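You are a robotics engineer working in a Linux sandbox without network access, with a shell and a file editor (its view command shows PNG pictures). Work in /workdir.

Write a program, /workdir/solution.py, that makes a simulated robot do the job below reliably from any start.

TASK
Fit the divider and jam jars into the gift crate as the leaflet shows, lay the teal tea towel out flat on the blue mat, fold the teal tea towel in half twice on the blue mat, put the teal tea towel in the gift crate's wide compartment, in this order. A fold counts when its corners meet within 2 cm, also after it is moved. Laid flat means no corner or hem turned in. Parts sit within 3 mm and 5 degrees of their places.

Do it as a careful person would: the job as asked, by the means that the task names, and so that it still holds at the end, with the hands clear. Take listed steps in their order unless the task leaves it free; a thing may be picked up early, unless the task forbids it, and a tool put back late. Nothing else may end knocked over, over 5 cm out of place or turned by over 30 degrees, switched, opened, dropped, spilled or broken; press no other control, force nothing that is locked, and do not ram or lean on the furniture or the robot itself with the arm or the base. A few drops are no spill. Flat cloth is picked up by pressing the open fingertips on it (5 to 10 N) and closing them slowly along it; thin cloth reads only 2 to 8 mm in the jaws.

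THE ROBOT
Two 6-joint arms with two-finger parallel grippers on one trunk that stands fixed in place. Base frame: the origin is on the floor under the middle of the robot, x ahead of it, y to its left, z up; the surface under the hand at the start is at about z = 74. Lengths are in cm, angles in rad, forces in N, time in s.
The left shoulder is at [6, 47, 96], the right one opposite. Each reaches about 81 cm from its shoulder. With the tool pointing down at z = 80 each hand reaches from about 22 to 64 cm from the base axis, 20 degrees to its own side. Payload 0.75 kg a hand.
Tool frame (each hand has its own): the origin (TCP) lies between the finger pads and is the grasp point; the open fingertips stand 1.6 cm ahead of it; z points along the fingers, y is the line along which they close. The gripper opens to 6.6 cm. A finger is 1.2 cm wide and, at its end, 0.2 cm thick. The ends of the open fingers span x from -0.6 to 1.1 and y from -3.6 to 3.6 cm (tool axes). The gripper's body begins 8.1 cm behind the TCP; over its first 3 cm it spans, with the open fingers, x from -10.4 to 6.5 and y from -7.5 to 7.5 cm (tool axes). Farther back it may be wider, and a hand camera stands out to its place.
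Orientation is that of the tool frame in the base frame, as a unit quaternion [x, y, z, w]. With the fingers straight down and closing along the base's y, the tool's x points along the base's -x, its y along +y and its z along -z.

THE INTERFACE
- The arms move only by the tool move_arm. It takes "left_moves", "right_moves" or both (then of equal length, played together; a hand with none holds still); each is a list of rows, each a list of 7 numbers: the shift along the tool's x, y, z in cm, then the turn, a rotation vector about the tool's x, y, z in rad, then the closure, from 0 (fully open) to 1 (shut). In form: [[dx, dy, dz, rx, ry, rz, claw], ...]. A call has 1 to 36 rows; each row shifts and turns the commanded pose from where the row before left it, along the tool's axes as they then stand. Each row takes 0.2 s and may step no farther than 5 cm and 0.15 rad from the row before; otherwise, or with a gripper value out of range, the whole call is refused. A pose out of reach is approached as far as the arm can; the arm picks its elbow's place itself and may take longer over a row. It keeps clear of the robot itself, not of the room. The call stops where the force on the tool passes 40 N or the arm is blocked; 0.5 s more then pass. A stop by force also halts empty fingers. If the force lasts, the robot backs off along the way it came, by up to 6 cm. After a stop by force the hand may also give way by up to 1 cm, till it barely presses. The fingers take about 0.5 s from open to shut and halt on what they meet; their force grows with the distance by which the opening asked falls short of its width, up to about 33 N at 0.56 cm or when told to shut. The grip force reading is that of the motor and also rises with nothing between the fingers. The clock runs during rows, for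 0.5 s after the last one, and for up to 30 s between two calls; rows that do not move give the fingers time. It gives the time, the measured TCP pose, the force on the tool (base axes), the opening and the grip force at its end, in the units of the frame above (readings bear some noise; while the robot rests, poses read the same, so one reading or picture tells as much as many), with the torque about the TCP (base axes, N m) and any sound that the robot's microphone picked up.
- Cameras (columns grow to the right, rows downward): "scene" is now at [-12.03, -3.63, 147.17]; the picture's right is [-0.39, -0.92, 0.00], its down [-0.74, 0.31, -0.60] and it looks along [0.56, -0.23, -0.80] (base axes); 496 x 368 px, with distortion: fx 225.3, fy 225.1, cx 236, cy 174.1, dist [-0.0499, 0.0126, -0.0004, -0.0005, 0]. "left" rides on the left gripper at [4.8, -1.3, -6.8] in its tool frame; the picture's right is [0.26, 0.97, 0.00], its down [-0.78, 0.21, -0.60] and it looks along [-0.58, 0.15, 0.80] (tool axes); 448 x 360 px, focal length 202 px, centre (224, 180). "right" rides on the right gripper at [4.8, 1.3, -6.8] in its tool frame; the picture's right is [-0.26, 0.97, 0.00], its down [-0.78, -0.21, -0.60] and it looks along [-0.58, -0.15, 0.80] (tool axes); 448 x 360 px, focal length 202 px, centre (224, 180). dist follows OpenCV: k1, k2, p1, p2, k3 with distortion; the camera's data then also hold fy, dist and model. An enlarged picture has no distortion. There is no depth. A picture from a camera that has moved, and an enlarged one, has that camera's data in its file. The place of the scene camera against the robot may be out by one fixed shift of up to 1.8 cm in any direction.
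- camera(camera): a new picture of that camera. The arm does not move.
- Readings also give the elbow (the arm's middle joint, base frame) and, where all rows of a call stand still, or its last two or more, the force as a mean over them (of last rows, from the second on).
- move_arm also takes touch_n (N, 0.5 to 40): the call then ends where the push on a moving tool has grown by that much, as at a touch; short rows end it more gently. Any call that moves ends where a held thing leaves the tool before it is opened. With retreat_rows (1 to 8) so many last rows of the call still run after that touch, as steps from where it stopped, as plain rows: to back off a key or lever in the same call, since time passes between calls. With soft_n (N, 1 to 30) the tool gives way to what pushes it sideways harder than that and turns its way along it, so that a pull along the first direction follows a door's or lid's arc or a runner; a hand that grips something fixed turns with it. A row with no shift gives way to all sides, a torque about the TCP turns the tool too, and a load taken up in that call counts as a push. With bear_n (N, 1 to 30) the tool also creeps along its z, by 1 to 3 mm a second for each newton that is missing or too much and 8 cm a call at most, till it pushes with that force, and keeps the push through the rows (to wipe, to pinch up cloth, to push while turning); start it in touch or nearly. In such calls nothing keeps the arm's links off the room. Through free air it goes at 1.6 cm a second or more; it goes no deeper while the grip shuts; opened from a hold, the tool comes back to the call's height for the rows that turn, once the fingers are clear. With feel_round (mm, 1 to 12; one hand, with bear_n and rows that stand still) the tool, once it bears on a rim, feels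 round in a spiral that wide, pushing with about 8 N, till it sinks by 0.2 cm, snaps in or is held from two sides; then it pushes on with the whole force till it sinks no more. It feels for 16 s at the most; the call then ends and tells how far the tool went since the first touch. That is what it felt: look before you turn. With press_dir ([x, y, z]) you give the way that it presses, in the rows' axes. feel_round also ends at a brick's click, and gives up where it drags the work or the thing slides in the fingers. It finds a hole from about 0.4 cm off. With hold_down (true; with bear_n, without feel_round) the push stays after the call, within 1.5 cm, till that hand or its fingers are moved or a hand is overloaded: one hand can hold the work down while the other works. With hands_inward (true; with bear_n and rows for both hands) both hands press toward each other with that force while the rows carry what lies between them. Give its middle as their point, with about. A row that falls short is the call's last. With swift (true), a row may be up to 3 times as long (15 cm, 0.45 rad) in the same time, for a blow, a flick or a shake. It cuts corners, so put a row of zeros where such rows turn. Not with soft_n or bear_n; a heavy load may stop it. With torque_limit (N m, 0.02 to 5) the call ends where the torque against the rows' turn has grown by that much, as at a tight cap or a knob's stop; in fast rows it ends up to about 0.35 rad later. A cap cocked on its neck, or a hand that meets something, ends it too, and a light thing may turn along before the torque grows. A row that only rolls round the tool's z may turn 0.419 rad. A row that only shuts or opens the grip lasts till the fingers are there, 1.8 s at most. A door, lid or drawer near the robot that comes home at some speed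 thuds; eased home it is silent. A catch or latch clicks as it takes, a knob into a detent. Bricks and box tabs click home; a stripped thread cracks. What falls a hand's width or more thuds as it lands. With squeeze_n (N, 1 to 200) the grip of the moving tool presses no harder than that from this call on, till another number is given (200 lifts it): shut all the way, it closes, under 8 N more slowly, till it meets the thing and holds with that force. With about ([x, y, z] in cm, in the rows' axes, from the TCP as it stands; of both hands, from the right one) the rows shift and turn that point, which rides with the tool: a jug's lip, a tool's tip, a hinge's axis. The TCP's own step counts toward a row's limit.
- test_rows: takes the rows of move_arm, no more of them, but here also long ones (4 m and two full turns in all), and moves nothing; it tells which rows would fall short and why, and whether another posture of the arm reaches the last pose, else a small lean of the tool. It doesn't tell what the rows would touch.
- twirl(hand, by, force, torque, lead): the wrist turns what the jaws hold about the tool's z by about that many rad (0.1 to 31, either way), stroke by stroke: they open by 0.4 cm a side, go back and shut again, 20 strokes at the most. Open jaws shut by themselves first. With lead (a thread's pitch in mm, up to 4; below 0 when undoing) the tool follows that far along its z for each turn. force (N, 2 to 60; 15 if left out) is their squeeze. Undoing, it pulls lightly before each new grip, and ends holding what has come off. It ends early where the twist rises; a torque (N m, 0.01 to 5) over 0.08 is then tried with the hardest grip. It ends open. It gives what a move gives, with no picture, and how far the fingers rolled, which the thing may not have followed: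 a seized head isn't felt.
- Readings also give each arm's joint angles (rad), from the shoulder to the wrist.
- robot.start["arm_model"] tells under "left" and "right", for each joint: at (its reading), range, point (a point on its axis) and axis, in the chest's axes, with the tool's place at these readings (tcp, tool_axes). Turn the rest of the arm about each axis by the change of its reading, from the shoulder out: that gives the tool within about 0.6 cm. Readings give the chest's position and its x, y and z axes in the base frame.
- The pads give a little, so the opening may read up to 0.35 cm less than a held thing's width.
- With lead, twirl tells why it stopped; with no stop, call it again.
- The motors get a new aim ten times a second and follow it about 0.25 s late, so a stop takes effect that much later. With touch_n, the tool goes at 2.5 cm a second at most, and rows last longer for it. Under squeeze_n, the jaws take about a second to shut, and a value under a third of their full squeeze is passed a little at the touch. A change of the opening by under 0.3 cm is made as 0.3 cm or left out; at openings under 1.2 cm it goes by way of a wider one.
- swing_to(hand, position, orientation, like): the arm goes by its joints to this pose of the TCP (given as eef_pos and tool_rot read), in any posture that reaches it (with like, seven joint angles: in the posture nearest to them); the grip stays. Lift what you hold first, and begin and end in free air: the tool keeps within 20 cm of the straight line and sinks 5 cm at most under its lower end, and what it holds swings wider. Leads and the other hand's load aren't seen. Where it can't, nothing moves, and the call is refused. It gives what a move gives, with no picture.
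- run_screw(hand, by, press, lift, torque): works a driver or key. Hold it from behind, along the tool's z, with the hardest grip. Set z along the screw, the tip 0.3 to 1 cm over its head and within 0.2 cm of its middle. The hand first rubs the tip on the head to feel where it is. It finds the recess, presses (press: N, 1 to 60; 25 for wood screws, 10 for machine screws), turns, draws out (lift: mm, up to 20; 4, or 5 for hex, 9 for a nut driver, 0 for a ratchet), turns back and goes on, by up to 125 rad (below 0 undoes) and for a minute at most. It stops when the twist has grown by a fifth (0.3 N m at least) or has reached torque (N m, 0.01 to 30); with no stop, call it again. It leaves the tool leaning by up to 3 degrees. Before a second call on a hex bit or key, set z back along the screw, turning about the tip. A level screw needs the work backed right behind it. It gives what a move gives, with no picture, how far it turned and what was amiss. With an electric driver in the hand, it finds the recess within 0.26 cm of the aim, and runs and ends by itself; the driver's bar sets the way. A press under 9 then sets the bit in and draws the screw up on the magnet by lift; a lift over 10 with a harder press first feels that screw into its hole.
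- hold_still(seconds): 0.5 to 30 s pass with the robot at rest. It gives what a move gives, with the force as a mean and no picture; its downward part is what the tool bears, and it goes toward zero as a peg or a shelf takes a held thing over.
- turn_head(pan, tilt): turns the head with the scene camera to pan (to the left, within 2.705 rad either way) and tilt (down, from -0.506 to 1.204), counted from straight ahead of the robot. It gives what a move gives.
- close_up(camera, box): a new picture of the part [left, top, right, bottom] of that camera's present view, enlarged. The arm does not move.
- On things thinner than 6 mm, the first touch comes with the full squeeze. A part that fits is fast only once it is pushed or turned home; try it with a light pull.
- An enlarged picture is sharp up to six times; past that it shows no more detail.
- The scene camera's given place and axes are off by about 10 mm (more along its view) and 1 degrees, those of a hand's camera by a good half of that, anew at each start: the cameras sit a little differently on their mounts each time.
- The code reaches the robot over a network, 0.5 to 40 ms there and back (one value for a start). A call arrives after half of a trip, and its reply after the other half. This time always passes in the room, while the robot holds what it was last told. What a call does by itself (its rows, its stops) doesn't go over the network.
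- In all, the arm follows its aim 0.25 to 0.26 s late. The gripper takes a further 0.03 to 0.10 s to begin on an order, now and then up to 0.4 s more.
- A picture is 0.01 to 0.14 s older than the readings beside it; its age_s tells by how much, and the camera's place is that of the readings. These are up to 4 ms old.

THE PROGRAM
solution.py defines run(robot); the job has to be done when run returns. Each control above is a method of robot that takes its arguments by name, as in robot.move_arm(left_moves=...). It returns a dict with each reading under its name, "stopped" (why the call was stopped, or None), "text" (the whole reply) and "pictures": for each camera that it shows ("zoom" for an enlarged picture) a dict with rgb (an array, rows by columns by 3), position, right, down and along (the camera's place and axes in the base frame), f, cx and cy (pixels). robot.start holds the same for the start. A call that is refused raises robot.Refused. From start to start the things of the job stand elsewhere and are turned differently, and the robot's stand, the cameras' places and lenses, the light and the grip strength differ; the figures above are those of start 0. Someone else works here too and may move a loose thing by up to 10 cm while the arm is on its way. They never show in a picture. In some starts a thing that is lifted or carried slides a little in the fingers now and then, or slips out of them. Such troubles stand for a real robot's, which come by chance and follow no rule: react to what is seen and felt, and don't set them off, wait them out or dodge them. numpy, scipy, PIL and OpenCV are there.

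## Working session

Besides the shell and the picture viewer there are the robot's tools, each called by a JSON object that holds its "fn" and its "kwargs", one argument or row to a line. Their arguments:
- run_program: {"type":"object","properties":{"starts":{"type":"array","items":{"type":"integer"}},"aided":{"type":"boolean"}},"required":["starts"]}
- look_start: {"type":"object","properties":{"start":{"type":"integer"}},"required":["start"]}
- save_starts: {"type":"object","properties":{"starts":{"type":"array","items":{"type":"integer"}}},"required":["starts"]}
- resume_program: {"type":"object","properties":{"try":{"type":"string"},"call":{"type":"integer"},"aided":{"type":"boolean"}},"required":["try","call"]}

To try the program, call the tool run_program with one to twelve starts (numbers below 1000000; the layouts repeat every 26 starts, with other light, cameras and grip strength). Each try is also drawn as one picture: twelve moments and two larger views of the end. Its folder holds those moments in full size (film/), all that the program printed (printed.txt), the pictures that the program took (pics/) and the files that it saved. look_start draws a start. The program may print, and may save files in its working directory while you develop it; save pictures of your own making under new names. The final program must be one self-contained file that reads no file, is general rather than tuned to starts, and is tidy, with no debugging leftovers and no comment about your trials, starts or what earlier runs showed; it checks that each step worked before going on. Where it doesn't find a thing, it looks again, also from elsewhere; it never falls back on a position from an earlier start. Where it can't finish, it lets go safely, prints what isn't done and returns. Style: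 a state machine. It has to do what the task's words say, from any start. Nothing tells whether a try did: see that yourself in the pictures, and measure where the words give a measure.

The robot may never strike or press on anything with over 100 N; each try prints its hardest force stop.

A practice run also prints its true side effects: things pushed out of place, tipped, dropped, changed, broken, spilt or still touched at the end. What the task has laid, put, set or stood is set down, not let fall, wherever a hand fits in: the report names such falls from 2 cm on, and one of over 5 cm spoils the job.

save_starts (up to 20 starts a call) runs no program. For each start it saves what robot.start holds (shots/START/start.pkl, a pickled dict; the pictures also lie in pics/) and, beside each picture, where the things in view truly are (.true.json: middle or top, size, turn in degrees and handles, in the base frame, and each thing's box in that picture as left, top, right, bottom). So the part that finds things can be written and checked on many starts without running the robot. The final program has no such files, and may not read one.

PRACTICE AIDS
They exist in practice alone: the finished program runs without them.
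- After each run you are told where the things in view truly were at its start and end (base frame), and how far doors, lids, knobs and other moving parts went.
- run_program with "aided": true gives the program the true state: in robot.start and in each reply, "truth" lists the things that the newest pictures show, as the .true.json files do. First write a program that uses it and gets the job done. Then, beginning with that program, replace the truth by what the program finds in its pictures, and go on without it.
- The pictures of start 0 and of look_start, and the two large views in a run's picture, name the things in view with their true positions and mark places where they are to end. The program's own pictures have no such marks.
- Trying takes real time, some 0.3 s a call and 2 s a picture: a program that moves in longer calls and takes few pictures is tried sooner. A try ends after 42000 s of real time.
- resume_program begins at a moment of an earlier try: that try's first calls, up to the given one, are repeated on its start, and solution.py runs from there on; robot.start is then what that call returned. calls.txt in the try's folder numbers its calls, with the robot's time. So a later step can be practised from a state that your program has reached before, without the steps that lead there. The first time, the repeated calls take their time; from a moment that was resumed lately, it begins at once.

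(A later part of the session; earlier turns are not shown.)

```bash
cd /workdir && wc -l src/* && cat src/10_core.py src/30_rig.py
```

```text
   348 src/10_core.py
   160 src/20_vision.py
   110 src/30_rig.py
   270 src/40_crate_vision.py
   273 src/50_packer.py
   173 src/60_towel_vision.py
   546 src/70_folder.py
   150 src/90_main.py
  2030 total
import itertools
import re

import cv2
import numpy as np
from scipy import ndimage
from scipy.optimize import least_squares, linear_sum_assignment
from scipy.spatial.transform import Rotation

TABLE_Z = 74.0
UP = np.array([0.0, 0.0, 1.0])


class Retry(Exception):
    """A step did not work; the state machine decides what to try next."""


def first_that_works(plan, options):
    for option in options[:-1]:
        try:
            return plan(option)
        except Retry:
            pass
    return plan(options[-1])


# ---------------------------------------------------------------- geometry

def unit(v):
    v = np.asarray(v, float)
    return v / (np.linalg.norm(v, axis=-1, keepdims=True) + 1e-12)


def dist(a, b):
    return float(np.linalg.norm(np.subtract(a, b)))


def wrap(angle):
    return (angle + np.pi) % (2 * np.pi) - np.pi


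def heading(v):
    return float(np.arctan2(v[1], v[0]))


def along(angle):
    return np.array([np.cos(angle), np.sin(angle)])


def across(v):
    return np.array([-v[1], v[0]])


def at(xy, z):
    xy = np.asarray(xy, float)[..., :2]
    return np.concatenate([xy, np.broadcast_to(z, xy.shape[:-1])[..., None]], axis=-1)


def turn(rotvec):
    return Rotation.from_rotvec(rotvec).as_matrix()


def rotvec_of(matrix):
    return Rotation.from_matrix(matrix).as_rotvec()


def rot_y(angle):
    c, s = np.cos(angle), np.sin(angle)
    return np.array([[c, 0, s], [0, 1, 0], [-s, 0, c]])


def rot_z(angle):
    c, s = np.cos(angle), np.sin(angle)
    return np.array([[c, -s, 0], [s, c, 0], [0, 0, 1]])


def pointing_down(yaw, lean=(0.0, 0.0)):
    """Tool axes with the hand camera facing `yaw`; the fingertips lean toward the vector `lean` by its length."""
    return turn([lean[1], -lean[0], 0.0]) @ rot_z(yaw) @ np.diag([-1.0, 1.0, -1.0])


class Pose:
    """A rigid frame: origin p and axes R (columns)."""

    def __init__(self, p=(0.0, 0.0, 0.0), R=np.eye(3)):
        self.p, self.R = np.array(p, float), np.array(R, float)

    def __matmul__(self, other):
        return Pose(self.p + self.R @ other.p, self.R @ other.R)

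    def __call__(self, points):
        return np.asarray(points, float) @ self.R.T + self.p

    def inv(self):
        return Pose(-self.R.T @ self.p, self.R.T)

    def shifted(self, by):
        return Pose(self.p + by, self.R)

    def raised(self, height):
        return self.shifted(height * UP)

    def nudged(self, x):
        """This frame turned by x[:3] and shifted by x[3:], both in its own axes."""
        return self @ Pose(x[3:], turn(x[:3]))

    def offset_from(self, other):
        d = other.inv() @ self
        return np.r_[rotvec_of(d.R), d.p]

    @property
    def yaw(self):
        return heading(self.R[:, 0])


# ---------------------------------------------------------------- arms

UPPER_ARM = np.array([5.955, 0.0, 30.0])
FOREARM, HAND_LENGTH = 30.0, 19.97
FINGERTIP = 1.5
FULL_OPENING = 6.6
JOINT_LOW = np.array([-2.9, -1.7, 0.50, -2.0, 0.15, -3.0])
JOINT_HIGH = np.array([2.9, 1.18, 3.0, 2.0, 2.14, 3.0])
JOINT_FRICTION = np.array([0.0025, 0.019, 0.007, 0.0025, 0.004, 0.0035])
JOINT_SAG = np.array([0.0, -0.025, -0.005, 0.0, 0.0, 0.0])
MAX_LEAN = 0.7
MAX_ROWS = 36


class Arm:
    """Kinematics and state of one arm. Its joints trail the command by sag and friction, which it learns and leads."""

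    def __init__(self, side, start):
        self.side = side
        model = start["arm_model"][side]
        self.shoulder = np.add(start["chest position"], model["point"][1])
        mirror = np.sign(model["axis"][0][2])
        self.signs = np.array([mirror, 1, 1, mirror, 1, mirror])
        self.claw, self.adrift = 0.0, False
        self.offsets, self.base, self.mount = np.zeros(6), np.zeros(3), None
        self.read(start)
        self.goal = self.command = self.reading
        self.way, self.lag = np.zeros(6), np.c_[JOINT_SAG, JOINT_FRICTION]
        self.doubt = np.array([np.diag([0.01, 0.3 * f]) ** 2 for f in JOINT_FRICTION])

    def forward(self, q):
        upper = rot_z(q[0]) @ rot_y(q[1])
        fore = upper @ rot_y(q[2])
        R = fore @ rot_z(q[3]) @ rot_y(q[4]) @ rot_z(q[5])
        return Pose(self.shoulder + self.base + upper @ UPPER_ARM + FOREARM * fore[:, 2] + HAND_LENGTH * R[:, 2], R)

    def inverse(self, pose):
        w = pose.p - HAND_LENGTH * pose.R[:, 2] - self.shoulder - self.base
        upper, crank = np.linalg.norm(UPPER_ARM), np.arctan2(UPPER_ARM[0], UPPER_ARM[2])
        bend = np.arccos(np.clip((w @ w - upper ** 2 - FOREARM ** 2) / (2 * upper * FOREARM), -1, 1))
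        lift = np.arctan2(np.hypot(w[0], w[1]), w[2]) - np.arctan2(FOREARM * np.sin(bend),
                                                                   upper + FOREARM * np.cos(bend))
        q = [heading(w), lift - crank, bend + crank]
        m = (rot_z(q[0]) @ rot_y(q[1] + q[2])).T @ pose.R
        return np.array(q + [np.arctan2(m[1, 2], m[0, 2]), np.arccos(np.clip(m[2, 2], -1, 1)),
                             np.arctan2(m[2, 1], -m[2, 0])])

    def margin(self, pose):
        """How far (rad) the nearest joint stays from its end at this pose; below zero it is out of reach."""
        q = self.inverse(pose) - self.offsets
        return float(np.minimum(q - JOINT_LOW, JOINT_HIGH - q).min())

    def true_pose(self, q, reading):
        """Where the tool is at these motor readings, once the joints' offsets are allowed for."""
        return self.forward(q + self.offsets).shifted(reading.p - self.forward(q).p + self.base)

    def read(self, reply):
        self.q = np.delete(reply[self.side + "_joint angles"], 2) * self.signs
        self.reading = Pose(reply[self.side + "_eef_pos"], self.forward(self.q).R)
        self.pose = self.true_pose(self.q, self.reading)
        self.width = reply[self.side + "_width"]
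        self.force = np.array(reply[self.side + "_ft_force"])

    @property
    def tip(self):
        return self.pose([0.0, 0.0, FINGERTIP])

    @property
    def yaw(self):
        return heading(-self.pose.R[:, 0])

    def reach(self, tip, yaw, lean=(0.0, 0.0), level=False, margin=0.03):
        """The pose with the fingertips at `tip`, leaning outward as far as the reach needs (None if it is too far).

        With `level` it leans only about the closing line, so that both fingertips stay at one height."""
        way = unit(np.subtract(tip, self.shoulder)[:2])
        if level:
            way = along(yaw) * np.sign(along(yaw) @ way)
        for more in np.arange(0.0, MAX_LEAN, 0.02):
            R = pointing_down(yaw, more * way + lean)
            pose = Pose(tip - FINGERTIP * R[:, 2], R)
            if self.margin(pose) > margin and self.inverse(pose)[2] > np.interp(more, [0, 0.35, 0.6], [1.1, 1.0, 0.6]):
                return pose
        return None

    def within_reach(self, pose):
        """This pose or, if the arm cannot take it, one that leans differently about the fingertips."""
        return pose if self.margin(pose) > 0 else self.reach(pose(FINGERTIP * UP), heading(-pose.R[:, 0])) or pose

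    def loads(self):
        """The factors on each joint's sag and friction at the goal; the shoulder's grow with the reach."""
        factors = np.c_[np.ones(6), self.way]
        extension = dist(self.goal([0, 0, -12])[:2], self.shoulder[:2]) / 50
        factors[1] *= [extension, 0.3 + 0.7 * extension]
        return factors

    def learn_lag(self):
        """After a move through free air: a Kalman update of each joint's sag and friction from what it fell short by."""
        h = self.loads()
        ph = np.einsum("jab,jb->ja", self.doubt, h)
        gain = ph / (np.sum(ph * h, axis=1) + 0.002 ** 2)[:, None]
        self.lag = self.lag + gain * (self.inverse(self.goal) - self.inverse(self.pose))[:, None]
        self.doubt = self.doubt - gain[:, :, None] * ph[:, None]

    def line(self, a, b, count):
        """Poses on the straight line from a to b, turning the way the joints would."""
        qa, qb = self.inverse(a), self.inverse(b)
        return [Pose(a.p + t * (b.p - a.p), self.forward(qa + t * (qb - qa)).R)
                for t in np.arange(1, count + 1) / count]

    def steps(self, a, b, step):
        spin = np.abs(self.inverse(b) - self.inverse(a))
        angle = max(np.linalg.norm(rotvec_of(a.R.T @ b.R)), spin[5] - spin[0])
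        return max(1, int(np.ceil(max(dist(a.p, b.p) / step, angle / min(0.11, 0.06 * step)))))

    def commands(self, poses):
        """The commands under which the tool passes through these poses."""
        commands, q = [], self.inverse(self.pose)
        self.doubt = self.doubt + np.diag([0.0015 + 0.0002 * dist(self.pose.p, poses[-1].p), 0.0]) ** 2
        for self.goal in poses:
            need = self.inverse(self.goal) - q
            self.way = np.where(np.abs(need) > 0.001, np.sign(need), self.way)
            q = q + need
            commands.append(self.forward(q - self.offsets + np.sum(self.lag * self.loads(), axis=1)).shifted(-self.base))
        return commands

    def rows(self, commands, claws):
        """Gives (row, command after it) for each row that it takes to pass through these commands."""
        rows, here = [], self.command
        for there, claw in zip(commands, claws):
            x = there.offset_from(here)
            parts = int(max(np.linalg.norm(x[:3]) / 0.149, np.linalg.norm(x[3:]) / 4.95)) + 1
            for k in range(parts):
                row = [*turn(-x[:3] * k / parts) @ x[3:] / parts, *x[:3] / parts, claw]
                rows.append(([float(v) for v in row], here.nudged(x * (k + 1) / parts)))
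            here = there
        return rows


def claw_for(opening):
    return float(np.clip(1 - opening / FULL_OPENING, 0, 1))


class Body:
    """The robot's two arms and head."""

    def __init__(self, robot):
        self.robot = robot
        self.left, self.right = Arm("left", robot.start), Arm("right", robot.start)
        self.arms = (self.left, self.right)
        self.reply = robot.start

    def note(self, reply):
        self.reply = reply
        for arm in self.arms:
            arm.read(reply)
        return reply

    def send(self, rows, **options):
        """Plays {arm: rows}; gives the reason if that was stopped."""
        count = max(len(r) for r in rows.values())
        rows = {arm: r + [([0.0] * 6 + r[-1][0][6:], r[-1][1])] * (count - len(r)) for arm, r in rows.items()}
        done = 0
        while done < count:
            part = {arm: r[done:done + MAX_ROWS] for arm, r in rows.items()}
            reply = self.note(self.robot.move_arm(**{arm.side + "_moves": [row for row, _ in r]
                                                     for arm, r in part.items()}, **options))
            stopped, short = reply["stopped"], [arm for arm in rows if f"{arm.side} hand out of reach" in reply["text"]]
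            row = re.search(r"row (\d+)", stopped or "")
            played = int(row.group(1)) if row else min(MAX_ROWS, count - done)
            for arm, r in part.items():
                before = r[played - 2][1] if played > 1 else arm.command
                arm.claw, arm.command = r[played - 1][0][6], r[played - 1][1]
                if stopped:
                    way = unit(arm.command.p - before.p)
                    arm.command = arm.command.shifted(way * (way @ (arm.reading.p - arm.command.p)))
            if stopped: dbg('STOP', stopped[:110], [arm.width for arm in rows])  # DBG
            if short: dbg('STOP short (block)', re.findall('can: (.*)', reply['text']))  # DBG
            if short or stopped and "left the tool" not in stopped:
                for arm in rows:
                    arm.command, arm.adrift = arm.command if stopped else arm.commands([arm.pose])[0], True
                return stopped or "a pose was out of reach"
            done += played
        return None

    def move(self, routes, step=3.5, opening=None, free=True, **options):
        """Takes each arm of {arm: [poses]} through its poses on straight lines, all in step. A `free` move is to
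        meet nothing; any other gives the reason if it was stopped."""
        paths = {arm: [] for arm in routes}
        last = {arm: arm.pose for arm in routes}
        for goals in zip(*routes.values()):
            count = max(arm.steps(last[arm], goal, step) for arm, goal in zip(routes, goals))
            for arm, goal in zip(routes, goals):
                paths[arm] += arm.line(last[arm], goal, count)
                last[arm] = goal
        stopped = self.send({arm: arm.rows(arm.commands(path),
                                           itertools.repeat(arm.claw if opening is None else claw_for(opening)))
                             for arm, path in paths.items()}, **options)
        if free and stopped:
            raise Retry("a hand was held up on its way")
        for arm in routes:
            if free and not arm.adrift:
                arm.learn_lag()
        return stopped

    def go(self, arm, *poses, **options):
        return self.move({arm: poses}, **options)

    def grip(self, arms, opening, count=1, wait=0, **options):
        """Brings the fingers to this opening over `count` rows."""
        claws = {arm: [*np.linspace(arm.claw, claw_for(opening), count + 1)[1:], *[claw_for(opening)] * wait]
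                 for arm in arms}
        return self.send({arm: arm.rows([arm.command] * len(c), c) for arm, c in claws.items()}, **options)

    def press(self, arm, force, shifts, openings, **options):
        """Bears down with this force while the tool passes through the shifts and the fingers through the openings."""
        start = arm.command
        rows = arm.rows([start.shifted(shift) for shift in shifts], [claw_for(w) for w in openings])
        return self.send({arm: rows}, bear_n=force, press_dir=(start.R.T @ -UP).tolist(), **options)

    def jump(self, arm, goal):
        """Commands a nearby pose outright, so that the command is known again after a press or a stop."""
        command = arm.commands([goal])[0]
        try:
            self.note(self.robot.swing_to(hand=arm.side, position=command.p.tolist(),
                                          orientation=Rotation.from_matrix(command.R).as_quat().tolist()))
        except self.robot.Refused:
            dbg('STOP swing refused (block)')  # DBG
            arm.command, arm.adrift = arm.commands([arm.pose])[0], True
            self.go(arm, goal, free=False)
        else:
            arm.command, arm.adrift = command, False
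            arm.learn_lag()


# ---------------------------------------------------------------- the robot with its cameras

FINGER = np.array([[-0.7, 0.0, 1.7], [1.0, 0.0, 1.7], [-0.7, 0.4, 1.7], [1.6, 0.0, -3], [1.6, 4.0, -3],
                   [-1.5, 0.0, -5.5], [-1.5, 1.0, -8], [-1.5, 6, -8], [1.6, 0.0, -5.5], [1.6, 5, -5.5]])

TRUNK_FRONT, TRUNK_TOP = 18.3, 83.5


class Rig(Body):
    """The robot in a frame that is tied to the mat; the head stays still once the mat is found."""

    def __init__(self, robot):
        super().__init__(robot)
        self.mat = self.scene = None

    def park(self, *arms, opening=None):
        def route(arm):
            side = np.sign(arm.shoulder[1])
            return [arm.reach(at(arm.tip, max(arm.tip[2], TABLE_Z + 14)), arm.yaw) or arm.pose,
                    arm.reach(np.array([30.0, 58.0 * side, TABLE_Z + 30]), 0.45 * side)]

        first_that_works(lambda step: self.move({arm: route(arm) for arm in arms or self.arms}, step, opening), (3.5, 2.0, 1.5))
        for arm in arms or self.arms:
            if arm.adrift:
                self.jump(arm, arm.goal)

    def look(self, arm):
        view = View(self.robot.camera(camera=arm.side)["pictures"][arm.side], arm.mount and arm.pose @ arm.mount)
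        for side in (-1, 1):
            view.hide(arm.pose((FINGER + [0, arm.width / 2, 0]) * [1, side, 1]))
        return view

    def survey(self, centre, half, z=(TABLE_Z, TABLE_Z)):
        """An enlarged scene picture of the box over centre ± half."""
        corners = np.array([at(np.add(centre, np.multiply(half, s)), h)
                            for s in ((-1, -1), (-1, 1), (1, 1), (1, -1)) for h in z])
        pixels = self.scene.project(corners)
        middle, size = (pixels.max(axis=0) + pixels.min(axis=0)) / 2, np.array(self.scene.rgb.shape[1::-1])
        half_box = size * min(0.5, (np.ptp(pixels, axis=0) / size).max() / 2)
        middle = np.clip(middle, half_box, size - half_box)
        box = [int(v) for v in (*middle - half_box, *middle + half_box)]
        view = View(self.robot.close_up(camera="scene", box=box)["pictures"]["zoom"], self.scene.pose)
        view.hide(np.array([[x, y, TRUNK_TOP] for x in (0, TRUNK_FRONT) for y in (-65, 65)]))
        return view

    def look_over(self, arm, xy):
        """A picture of the table around this place from high in the hand, which is then parked again."""
        way, far = unit(xy - arm.shoulder[:2]), dist(xy, arm.shoulder[:2])
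        out = np.clip(far - 8, 25, 45)
        self.go(arm, arm.reach(at(arm.shoulder[:2] + out * way, TABLE_Z + 25), heading(way),
                               way * np.interp(far - out, [8, 25], [-0.25, 0])), opening=FULL_OPENING)
        view = self.look(arm)
        self.park(arm)
        return view

    def search(self, find, centre, half, z=(TABLE_Z, TABLE_Z)):
        """What `find` makes of a picture of this box from the head or, if that is nothing, of one from either hand."""
        found = find(self.survey(centre, half, z))
        for arm in (self.right, self.left):
            found = found or find(self.look_over(arm, centre))
        return found

    def aim_head(self, pan):
        """Turns the head to the table, finds the mat and calibrates the scene camera on it."""
        self.note(self.robot.turn_head(pan=pan, tilt=0.9))
        self.scene = View(self.robot.camera(camera="scene")["pictures"]["scene"])
        mat = find_mat(self.scene)
        view = None if mat is None else self.survey(mat, MAT_HALF + 3)
        pose = view and fit_grid(view, mat)
        if pose is None:
            raise Retry("the mat is not in view")
        view.pose = pose
        self.mat = mat + mat_cell([view], mat)
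        self.scene.pose = pose

    def calibrate(self, arm):
        """Finds the arm's joint offsets and its camera's mount from views of the mat in several postures."""
        side = np.sign(arm.shoulder[1])
        spots = [(-20, 4, 28, 0.8, 0.0), (-8, 2, 20, 0.0, 0.0), (-2, 0, 14, 0.7, 0.0), (4, 0, 10, 1.5, 0.15),
                 (-10, -6, 13, 2.6, 0.0), (6, 2, 12, 0.6, -0.2), (-10, -4, 9, -0.3, 0.2), (-6, -4, 14, -1.1, 0.0),
                 (-2, 0, 10, -1.9, -0.15)]
        shots, views = [], []
        for x, y, height, roll, lean in spots:
            xy = self.mat + [x, y - (10 if side < 0 else 0)]
            way = unit(xy - arm.shoulder[:2])
            xy = arm.shoulder[:2] + way * min(dist(xy, arm.shoulder[:2]), 63.0)
            self.go(arm, arm.reach(at(xy, TABLE_Z + height), heading(way) + side * roll, lean * across(way)),
                    opening=FULL_OPENING)
            view = self.look(arm)
            view.pose = fit_grid(view, self.mat)
            if view.pose:
                views.append(view)
                shots.append((arm.q, arm.reading, view.pose))
                misfit = fit_arm(arm, arm.reading.inv() @ view.given, shots)
                self.note(self.reply)
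        if len(shots) < 4 or misfit > 1.5:
            raise Retry(f"the {arm.side} hand could not be calibrated")
        arm.base = arm.base + at(-mat_cell(views, self.mat), 0)
        self.note(self.reply)
        dbg('cal', len(shots), round(misfit, 2))  # DBG

    def recentre(self):
        """Moves the frame from the mat's roughly known place to where the arms' own readings put it."""
        shift = at(np.mean([arm.base for arm in self.arms], axis=0), 0)
        self.mat, self.scene.pose = self.mat - shift[:2], self.scene.pose.shifted(-shift)
        for arm in self.arms:
            arm.base, arm.goal = arm.base - shift, arm.goal.shifted(-shift)
        self.note(self.reply)
```

```bash
cd /workdir && cat src/50_packer.py src/90_main.py
```

```text
# ---------------------------------------------------------------- divider and jars

GRIP_DEPTH = 1.5
JAR_WIDTH, JAR_LIFT = 4.3, 8.0
DIVIDER_TILT = -0.15


def divider_pose(x, y, foot, tilt):
    """The divider's top face when the middle of its foot is at this height and this far from its place."""
    return Pose([SLOT_X + x, y, foot], rot_y(tilt)) @ Pose(DIVIDER[2] * UP)


class Packer(Rig):
    """Fits the parts into the crate with the right hand. Their poses (top faces) are kept in the crate's frame."""

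    def __init__(self, robot):
        super().__init__(robot)
        self.plan = self.crate = self.divider = self.held = self.origin = None
        self.lids, self.divider_fitted = {}, False

    # -- looking

    def read_plan(self):
        self.park(self.right)
        for y in (-15, -40, 10, 35):
            self.plan = self.plan or read_leaflet(self.survey(self.mat + [30, y], (5, 30), (TABLE_Z, TABLE_Z + 22)))
        self.plan = self.plan or self.search(read_leaflet, self.mat + [30, -15], (5, 45), (TABLE_Z, TABLE_Z + 22))
        if not self.plan:
            raise Retry("the leaflet could not be read")

    def survey_crate(self):
        """Finds the crate and its parts; what the head cannot make out is looked for from the hand."""
        self.park(self.right)
        guesses = self.search(guess_crate, np.array([48, -20]), (28, 55))
        if self.crate:
            guesses = [guess for guess in guesses if abs(wrap(guess.yaw - self.crate.yaw)) < np.pi / 4] + [self.crate]
        if not guesses:
            raise Retry("the crate is not in view")
        view = self.survey(guesses[0].p[:2], (23, 23), (TABLE_Z, TABLE_Z + LID_TOP))
        crate = fit_crate(view, guesses, 1.6, 0.35) or fit_crate(self.look_over(self.right, guesses[0].p[:2]), guesses, 1.6, 0.35)
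        if crate is None:
            raise Retry("the crate could not be made out")
        lids = {colour: crate @ lid for colour, lid in self.lids.items() if shows_lid(view, colour, crate @ lid)}
        lids |= find_lids(view, crate)
        divider = crate @ self.divider if self.divider_fitted else None
        if divider is None or len(lids) < len(POCKETS):
            other = self.look_over(self.right, crate.p[:2])
            dbg('crate', 'second look' if divider else 'two views', list(lids), keep=(view, crate, other))  # DBG
            lids, divider = find_lids(other, crate) | lids, divider or locate_divider((view, other), crate)
        self.crate, self.divider = crate, divider and between_walls(crate.inv() @ divider)
        self.lids = {colour: crate.inv() @ lid for colour, lid in lids.items()}
        if not self.sight_crate(view, 0.8) and not self.sight_crate(self.look_over(self.right, crate.p[:2]), 0.7):
            self.crate = None
            raise Retry("the crate could not be made out")
        self.lids = {colour: self.crate.inv() @ lid for colour, lid in lids.items()}

    def crate_in(self, view, least):
        for lid in self.lids.values():
            view.hide((self.crate @ lid)(JAR_BODY))
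        if self.divider:
            view.hide((self.crate @ self.divider)(DIVIDER_BODY))
        crate = fit_crate(view, [self.crate], 0.8, least)
        dbg('crate', '%.2f' % fit_crate.share, crate and self.crate.inv()(crate.p), keep=fit_crate.share < 0.7 and (view, self.crate))  # DBG
        return crate

    def sight_crate(self, view, least=0.6):
        """Corrects the crate's pose from a picture; one from the hand makes it right for the arm's present posture."""
        crate = self.crate_in(view, least)
        self.crate = crate or self.crate
        return crate is not None

    def place_of(self, colour):
        return Pose(at(POCKETS[self.plan.index(colour)], LID_TOP))

    def loose_jars(self):
        """The jars that are not in their pockets, the one nearest to the rack first; those not seen come last."""
        loose = [c for c in self.plan if c not in self.lids or dist(self.lids[c].p, self.place_of(c).p) > 0.8]
        return sorted(loose, key=lambda c: self.lids[c].p[0] if c in self.lids else np.inf)

    # -- holding

    def grasp_for(self, places, turns):
        """The tool's pose against a part's top face that best reaches it at all these places; the fingers close
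        across the crate, turned from that by one of `turns`."""
        options = []
        for yaw, lean in itertools.product(np.add.outer([-np.pi / 2, np.pi / 2], turns).ravel(), np.arange(-0.4, 0.41, 0.05)):
            R = pointing_down(yaw, lean * along(yaw))
            grasp = Pose(-GRIP_DEPTH * UP - FINGERTIP * R[:, 2], R)
            margin = min(self.right.margin(self.crate @ place @ grasp) for place in places)
            options.append((min(margin, 0.25) - 0.5 * abs(lean) - 0.1 * abs(np.cos(yaw)) + 0.01 * margin, margin, grasp))
        _, margin, grasp = max(options, key=lambda option: option[0] - 10 * (option[1] < 0.02))
        if margin < 0.02:
            raise Retry("a part is out of reach")
        return grasp

    def approach(self, pose, opening, height=4.0):
        self.go(self.right, pose.raised(height + 4), pose.raised(height), opening=opening)
        return self.look(self.right)

    def take(self, part, grasp, width):
        """Grips the part whose top face is at this pose."""
        arm = self.right
        self.go(arm, (part @ grasp).raised(1.2), step=1.2)
        self.go(arm, part @ grasp, step=0.6)
        self.grip([arm], 0)
        dbg('take', arm.width, arm.pose.p - arm.goal.p)  # DBG
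        if abs(arm.width - width) > 0.35:
            self.let_go(width + 1.2)
            raise Retry("the grip missed")
        self.held, self.origin = arm.pose.inv() @ part, self.crate.inv() @ part

    @property
    def carried(self):
        """The held part's pose in the crate's frame."""
        return self.crate.inv() @ self.right.pose @ self.held

    def check_hold(self):
        if self.right.width < 0.5:
            dbg('SLIP', self.carried.p)  # DBG
            self.held = None
            raise Retry("a part slipped out of the fingers")

    def carry(self, *places, step, free=True):
        """Takes the held part through these poses."""
        self.go(self.right, *(self.crate @ place @ self.held.inv() for place in places), step=step, free=free)
        self.check_hold()

    def lift(self, top):
        self.carry(Pose(at(self.carried.p, top), self.carried.R), step=1.2)

    def sweep(self, place, way):
        """Slides the held part to this pose, pushing on along `way` while friction holds it back; gives the last aim."""
        for extra in np.arange(0.3, 1.31, 0.2):
            aim = place.shifted(np.multiply(way, extra))
            self.carry(aim, step=0.15, free=False)
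            if (self.carried.p - place.p) @ way > -0.05:
                break
        dbg('sweep', extra, self.carried([0, 0, -4.8]) - [SLOT_X, 0, 0], self.right.force)  # DBG
        return aim

    def seat(self, force, lowest):
        """Presses the held part down for as long as it sinks, or to about `lowest`; gives its top's height."""
        for _ in range(8):
            before = self.carried.p[2]
            self.press(self.right, force, np.zeros((8, 3)), [0] * 8)
            self.check_hold()
            if self.carried.p[2] > before - 0.1 or self.carried.p[2] < lowest:
                break
        return self.carried.p[2]

    def ease_off(self, height):
        self.jump(self.right, self.right.pose.raised(height))

    def let_go(self, opening):
        self.grip([self.right], opening, count=3, wait=1)
        self.held = None
        self.ease_off(0.8)
        self.go(self.right, self.right.pose.raised(6), step=1.5)

    def put_back(self):
        """Sets the held part down where it was taken from; the divider goes in askew, to clear the walls."""
        place = self.origin if self.right.width > 2 else Pose(self.origin.p * [1, 0, 1], rot_z(0.2))
        self.lift(place.p[2] + JAR_LIFT)
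        self.carry(place.raised(JAR_LIFT), place.raised(1), step=1.5)
        self.seat(4, place.p[2] - 0.2)
        self.let_go(self.right.width + 1.2)

    # -- the divider

    def insert_divider(self, side):
        """Lands the divider on the nearer posts, slides one end to its wall so that the other clears the rim,
        and sweeps the low edge across until it catches in both slots."""
        self.lift(DIVIDER_TOP + 6.4)
        self.carry(divider_pose(0.75, -0.15 * side, 6.5, DIVIDER_TILT), step=1.0)
        self.divider = self.carried
        self.sight_crate(self.look(self.right))
        self.carry(divider_pose(0.75, -0.15 * side, 4.7, DIVIDER_TILT), step=0.4)
        posts = self.seat(5, DIVIDER_TOP + 2) - DIVIDER[2]
        dbg('landed', self.carried([0, 0, -4.8]) - [SLOT_X, 0, 0])  # DBG
        self.ease_off(0.2)
        aim = self.sweep(divider_pose(0.7, 0.25 * side, posts - 0.05, DIVIDER_TILT), [0, side, 0])
        self.carry(aim.raised(-0.4), step=0.15, free=False)
        foot = self.carried.p[2] - DIVIDER[2]
        dbg('sweep drop %.2f' % (posts - foot))  # DBG
        seated = foot > posts - 0.75 and self.sweep_into_slots(min(posts, foot))
        dbg('seated', seated, self.carried.p)  # DBG
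        if not seated:
            self.ease_off(0.5)
            self.level_divider()
        return seated

    def sweep_into_slots(self, foot):
        self.carry(divider_pose(0.6, 0, foot - 0.4, DIVIDER_TILT), step=0.15, free=False)
        self.sweep(divider_pose(-0.25, 0, foot - 0.6, DIVIDER_TILT), [-1, 0, 0])
        self.carry(divider_pose(-0.4, 0, foot - 1.0, 0), divider_pose(-0.15, 0, foot - 1.4, 0), step=0.15, free=False)
        return self.seat(5, DIVIDER_TOP - 0.3) < DIVIDER_TOP + 0.7

    def level_divider(self):
        """Presses the divider on the crate's end wall, which levels it if it has turned in the fingers."""
        ledge = divider_pose(CRATE_WALL / 2 - CRATE_HALF[0] - SLOT_X, 0, CRATE_RIM, 0)
        self.lift(ledge.p[2] + 3.5)
        self.carry(ledge.raised(3.5), step=1.0)
        self.carry(ledge.raised(0.6), step=0.4, free=False)
        self.seat(5, ledge.p[2] - 0.5)
        dbg('levelled', self.carried.p - ledge.p)  # DBG
        self.ease_off(0.5)

    def fit_divider(self):
        grasp = self.grasp_for([self.divider, divider_pose(0, 0, CRATE_FLOOR, 0), divider_pose(0, 0, 7, DIVIDER_TILT)], [0.0])
        view = self.approach(self.crate @ self.divider @ grasp, 3.2, 5.5)
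        if not shows_divider(view, self.crate @ self.divider) or not self.sight_crate(view):
            raise Retry("the divider is not where it was")
        self.take(self.crate @ self.divider, grasp, DIVIDER[0] - 0.1)
        self.held = Pose(self.held.p * [1, 0, 1], grasp.R.T)
        if not any(self.insert_divider(side) for side in (1, -1) * 2):
            raise Retry("the divider does not go into its slots")
        self.let_go(2.6)

    # -- the jars

    def lid_offset(self, view, colour):
        """How much higher than reckoned the held lid shows in the hand's picture."""
        reckoned = self.right.pose @ self.held
        lid = fit_lid(view, colour, reckoned, np.outer(np.arange(-1.6, 0.8, 0.1), UP), (0.02, 0.1, 0.3))
        dbg('held', lid and (self.right.pose.inv() @ lid).p, '%.2f' % fit_lid.share, keep=lid is None and (view, self.crate))  # DBG
        return lid and lid.p[2] - reckoned.p[2]

    def follow_slide(self, colour, offset):
        """Looks whether the jar has slid down in the fingers since its lid had this offset, and allows for that."""
        view = self.look(self.right)
        now = self.lid_offset(view, colour)
        if None not in (now, offset) and now < offset - 0.35:
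            dbg('SLIDE %.2f' % (now - offset))  # DBG
            self.held = self.held @ Pose((now - offset) * UP)
        return view

    def insert_jar(self, colour, aim, offset):
        """Lowers the jar onto its pocket and presses lightly; if it stays on the rim it is lifted again."""
        self.carry(aim.raised(3.6), step=1.0)
        view = self.follow_slide(colour, offset)
        view.hide((self.right.pose @ self.held)(JAR_BODY))
        if not self.crate_in(view, 0.25):
            raise Retry("the crate is not where it was")
        self.carry(aim.raised(2.8), step=0.4)
        self.carry(aim.raised(1.7), step=0.3, free=False)
        dbg('over', self.carried([0, 0, -6.8]) - at(self.place_of(colour).p, 0.6))  # DBG
        seated = self.seat(3, LID_TOP) < LID_TOP + 0.6
        if not seated:
            self.ease_off(0.6)
            self.lift(LID_TOP + 4.4)
        dbg('jar', seated)  # DBG
        return seated

    def fit_jar(self, colour):
        place, lid = self.place_of(colour), self.lids[colour]
        grasp = self.grasp_for([pose.raised(h) for pose in (lid, place) for h in (0, JAR_LIFT)], np.linspace(-0.6, 0.6, 5))
        if not self.sight_crate(self.approach(self.crate @ place @ grasp, 5.8)):
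            raise Retry("the crate is not where it was")
        lid = standing_lid(self.approach(self.crate @ lid @ grasp, 5.8), colour, self.crate @ lid, 0.9, 0.05)
        if lid is None:
            raise Retry(f"the {colour} jar is not where it was")
        self.take(lid, grasp, JAR_WIDTH)
        del self.lids[colour]
        offset = self.lid_offset(self.look(self.right), colour)
        self.lift(LID_TOP + JAR_LIFT)
        self.carry(place.raised(JAR_LIFT), step=2.5)
        self.follow_slide(colour, offset)
        if not any(self.insert_jar(colour, place.shifted([0, y, 0]), offset) for y in (0, -0.17, 0.17, -0.33)):
            raise Retry(f"the {colour} jar does not go into its pocket")
        self.lids[colour] = place
        self.let_go(5.3)


# ---------------------------------------------------------------- the job

STEPS = ("fit the divider", "fit the jars", "lay the towel out flat", "fold the towel", "fold the towel again",
         "put the towel in the crate")

# state: (how often it may be entered, the state that follows when it runs into trouble)
STATES = {"set_up": (3, "set_up"),
          "leaflet": (3, "leaflet"),
          "check_crate": (24, "check_crate"),
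          "place_divider": (8, "check_crate"),
          "place_jars": (12, "check_crate"),
          "check_towel": (36, "check_towel"),
          "spread": (9, "check_towel"),
          "smooth": (8, "check_towel"),
          "first_fold": (3, "check_towel"),
          "second_fold": (4, "check_towel"),
          "slide_back": (4, "check_towel"),
          "put_away": (4, "check_towel"),
          "check_packed": (3, "check_packed")}


class Job(Folder):
    """The state machine. The checking states look at what has been done so far and name the step that is due."""

    def __init__(self, robot):
        super().__init__(robot)
        self.visits, self.done, self.smoothings = dict.fromkeys(STATES, 0), 0, 0

    def due(self, done, state):
        self.done = done
        return state

    def set_up(self):
        self.park(opening=FULL_OPENING)
        self.aim_head((-0.05, -0.15, 0.05)[self.visits["set_up"] - 1])
        for arm in self.arms:
            self.calibrate(arm)
            self.park(arm)
        self.recentre()
        return "leaflet"

    def leaflet(self):
        self.read_plan()
        return "check_crate"

    def check_crate(self):
        self.survey_crate()
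        if self.divider is None:
            raise Retry("the divider is not in view")
        self.divider_fitted = dist(self.divider.p, (SLOT_X, 0, DIVIDER_TOP)) < 0.4 and abs(self.divider.yaw) < 0.03
        if not self.divider_fitted:
            return self.due(0, "place_divider")
        if self.loose_jars():
            return self.due(1, "place_jars")
        return self.due(2, "check_towel")

    def place_divider(self):
        self.fit_divider()
        return "check_crate"

    def place_jars(self):
        for colour in self.loose_jars():
            if colour not in self.lids:
                raise Retry(f"the {colour} jar is not in view")
            self.fit_jar(colour)
        return "check_crate"

    def check_towel(self):
        cloth = self.survey_towel()
        if self.done >= 4 and cloth.is_folded(2):
            return self.due(5, "slide_back" if self.too_far_left() > 0 else "put_away")
        if self.done >= 3 and cloth.is_folded(1):
            return self.due(4, "second_fold")
        if cloth.is_flat(short=0.8 + 0.3 * self.smoothings):
            return self.due(3, "first_fold")
        if self.smoothings < 2 and cloth.is_flat(short=4, uneven=4.5):
            return self.due(2, "smooth")
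        if self.done >= 3: return None  # DBG
        return self.due(2, "spread")

    def spread(self):
        self.smoothings = 0
        self.spread_further()
        return "check_towel"

    def smooth(self):
        self.smoothings += 1
        self.pull_taut()
        return "check_towel"

    def first_fold(self):
        self.fold_lengthwise()
        return "check_towel"

    def second_fold(self):
        self.fold_crosswise()
        return "check_towel"

    def slide_back(self):
        self.slide_right()
        return "check_towel"

    def put_away(self):
        self.survey_crate()
        self.stow()
        return "check_packed"

    def check_packed(self):
        self.park()
        self.survey_crate()
        stowed = self.search(self.shows_stowed_towel, self.crate.p[:2], (20, 20), (TABLE_Z, TABLE_Z + LID_TOP))
        dbg_crate(self)  # DBG
        return self.due(1 if self.loose_jars() else 6 if stowed else 5, None)

    def let_go_safely(self):
        if self.held:
            self.put_back()
        elif self.done >= 2:
            self.put_cloth_down()

    def insist(self, action):
        for _ in range(3):
            try:
                return action()
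            except (Retry, self.robot.Refused) as trouble:
                print(trouble)

    def work(self):
        state = "set_up"
        state = getattr(self, 'first_state', state)  # DBG
        while state and self.visits[state] < STATES[state][0]:
            dbg_state(self, state)  # DBG
            if state == getattr(self, 'until', 0): return  # DBG
            self.visits[state] += 1
            try:
                state = getattr(self, state)()
            except (Retry, self.robot.Refused) as trouble:
                print(f"{state}: {trouble}")
                dbg('RETRY', state, trouble)  # DBG
                if getattr(self, 'once', 0): return  # DBG
                self.insist(self.let_go_safely)
                state = STATES[state][1]
        self.insist(lambda: self.park(opening=FULL_OPENING))
        print("Not done: " + ", ".join(STEPS[self.done:]) if self.done < len(STEPS) else "Done.")


def run(robot):
    Job(robot).work()
```

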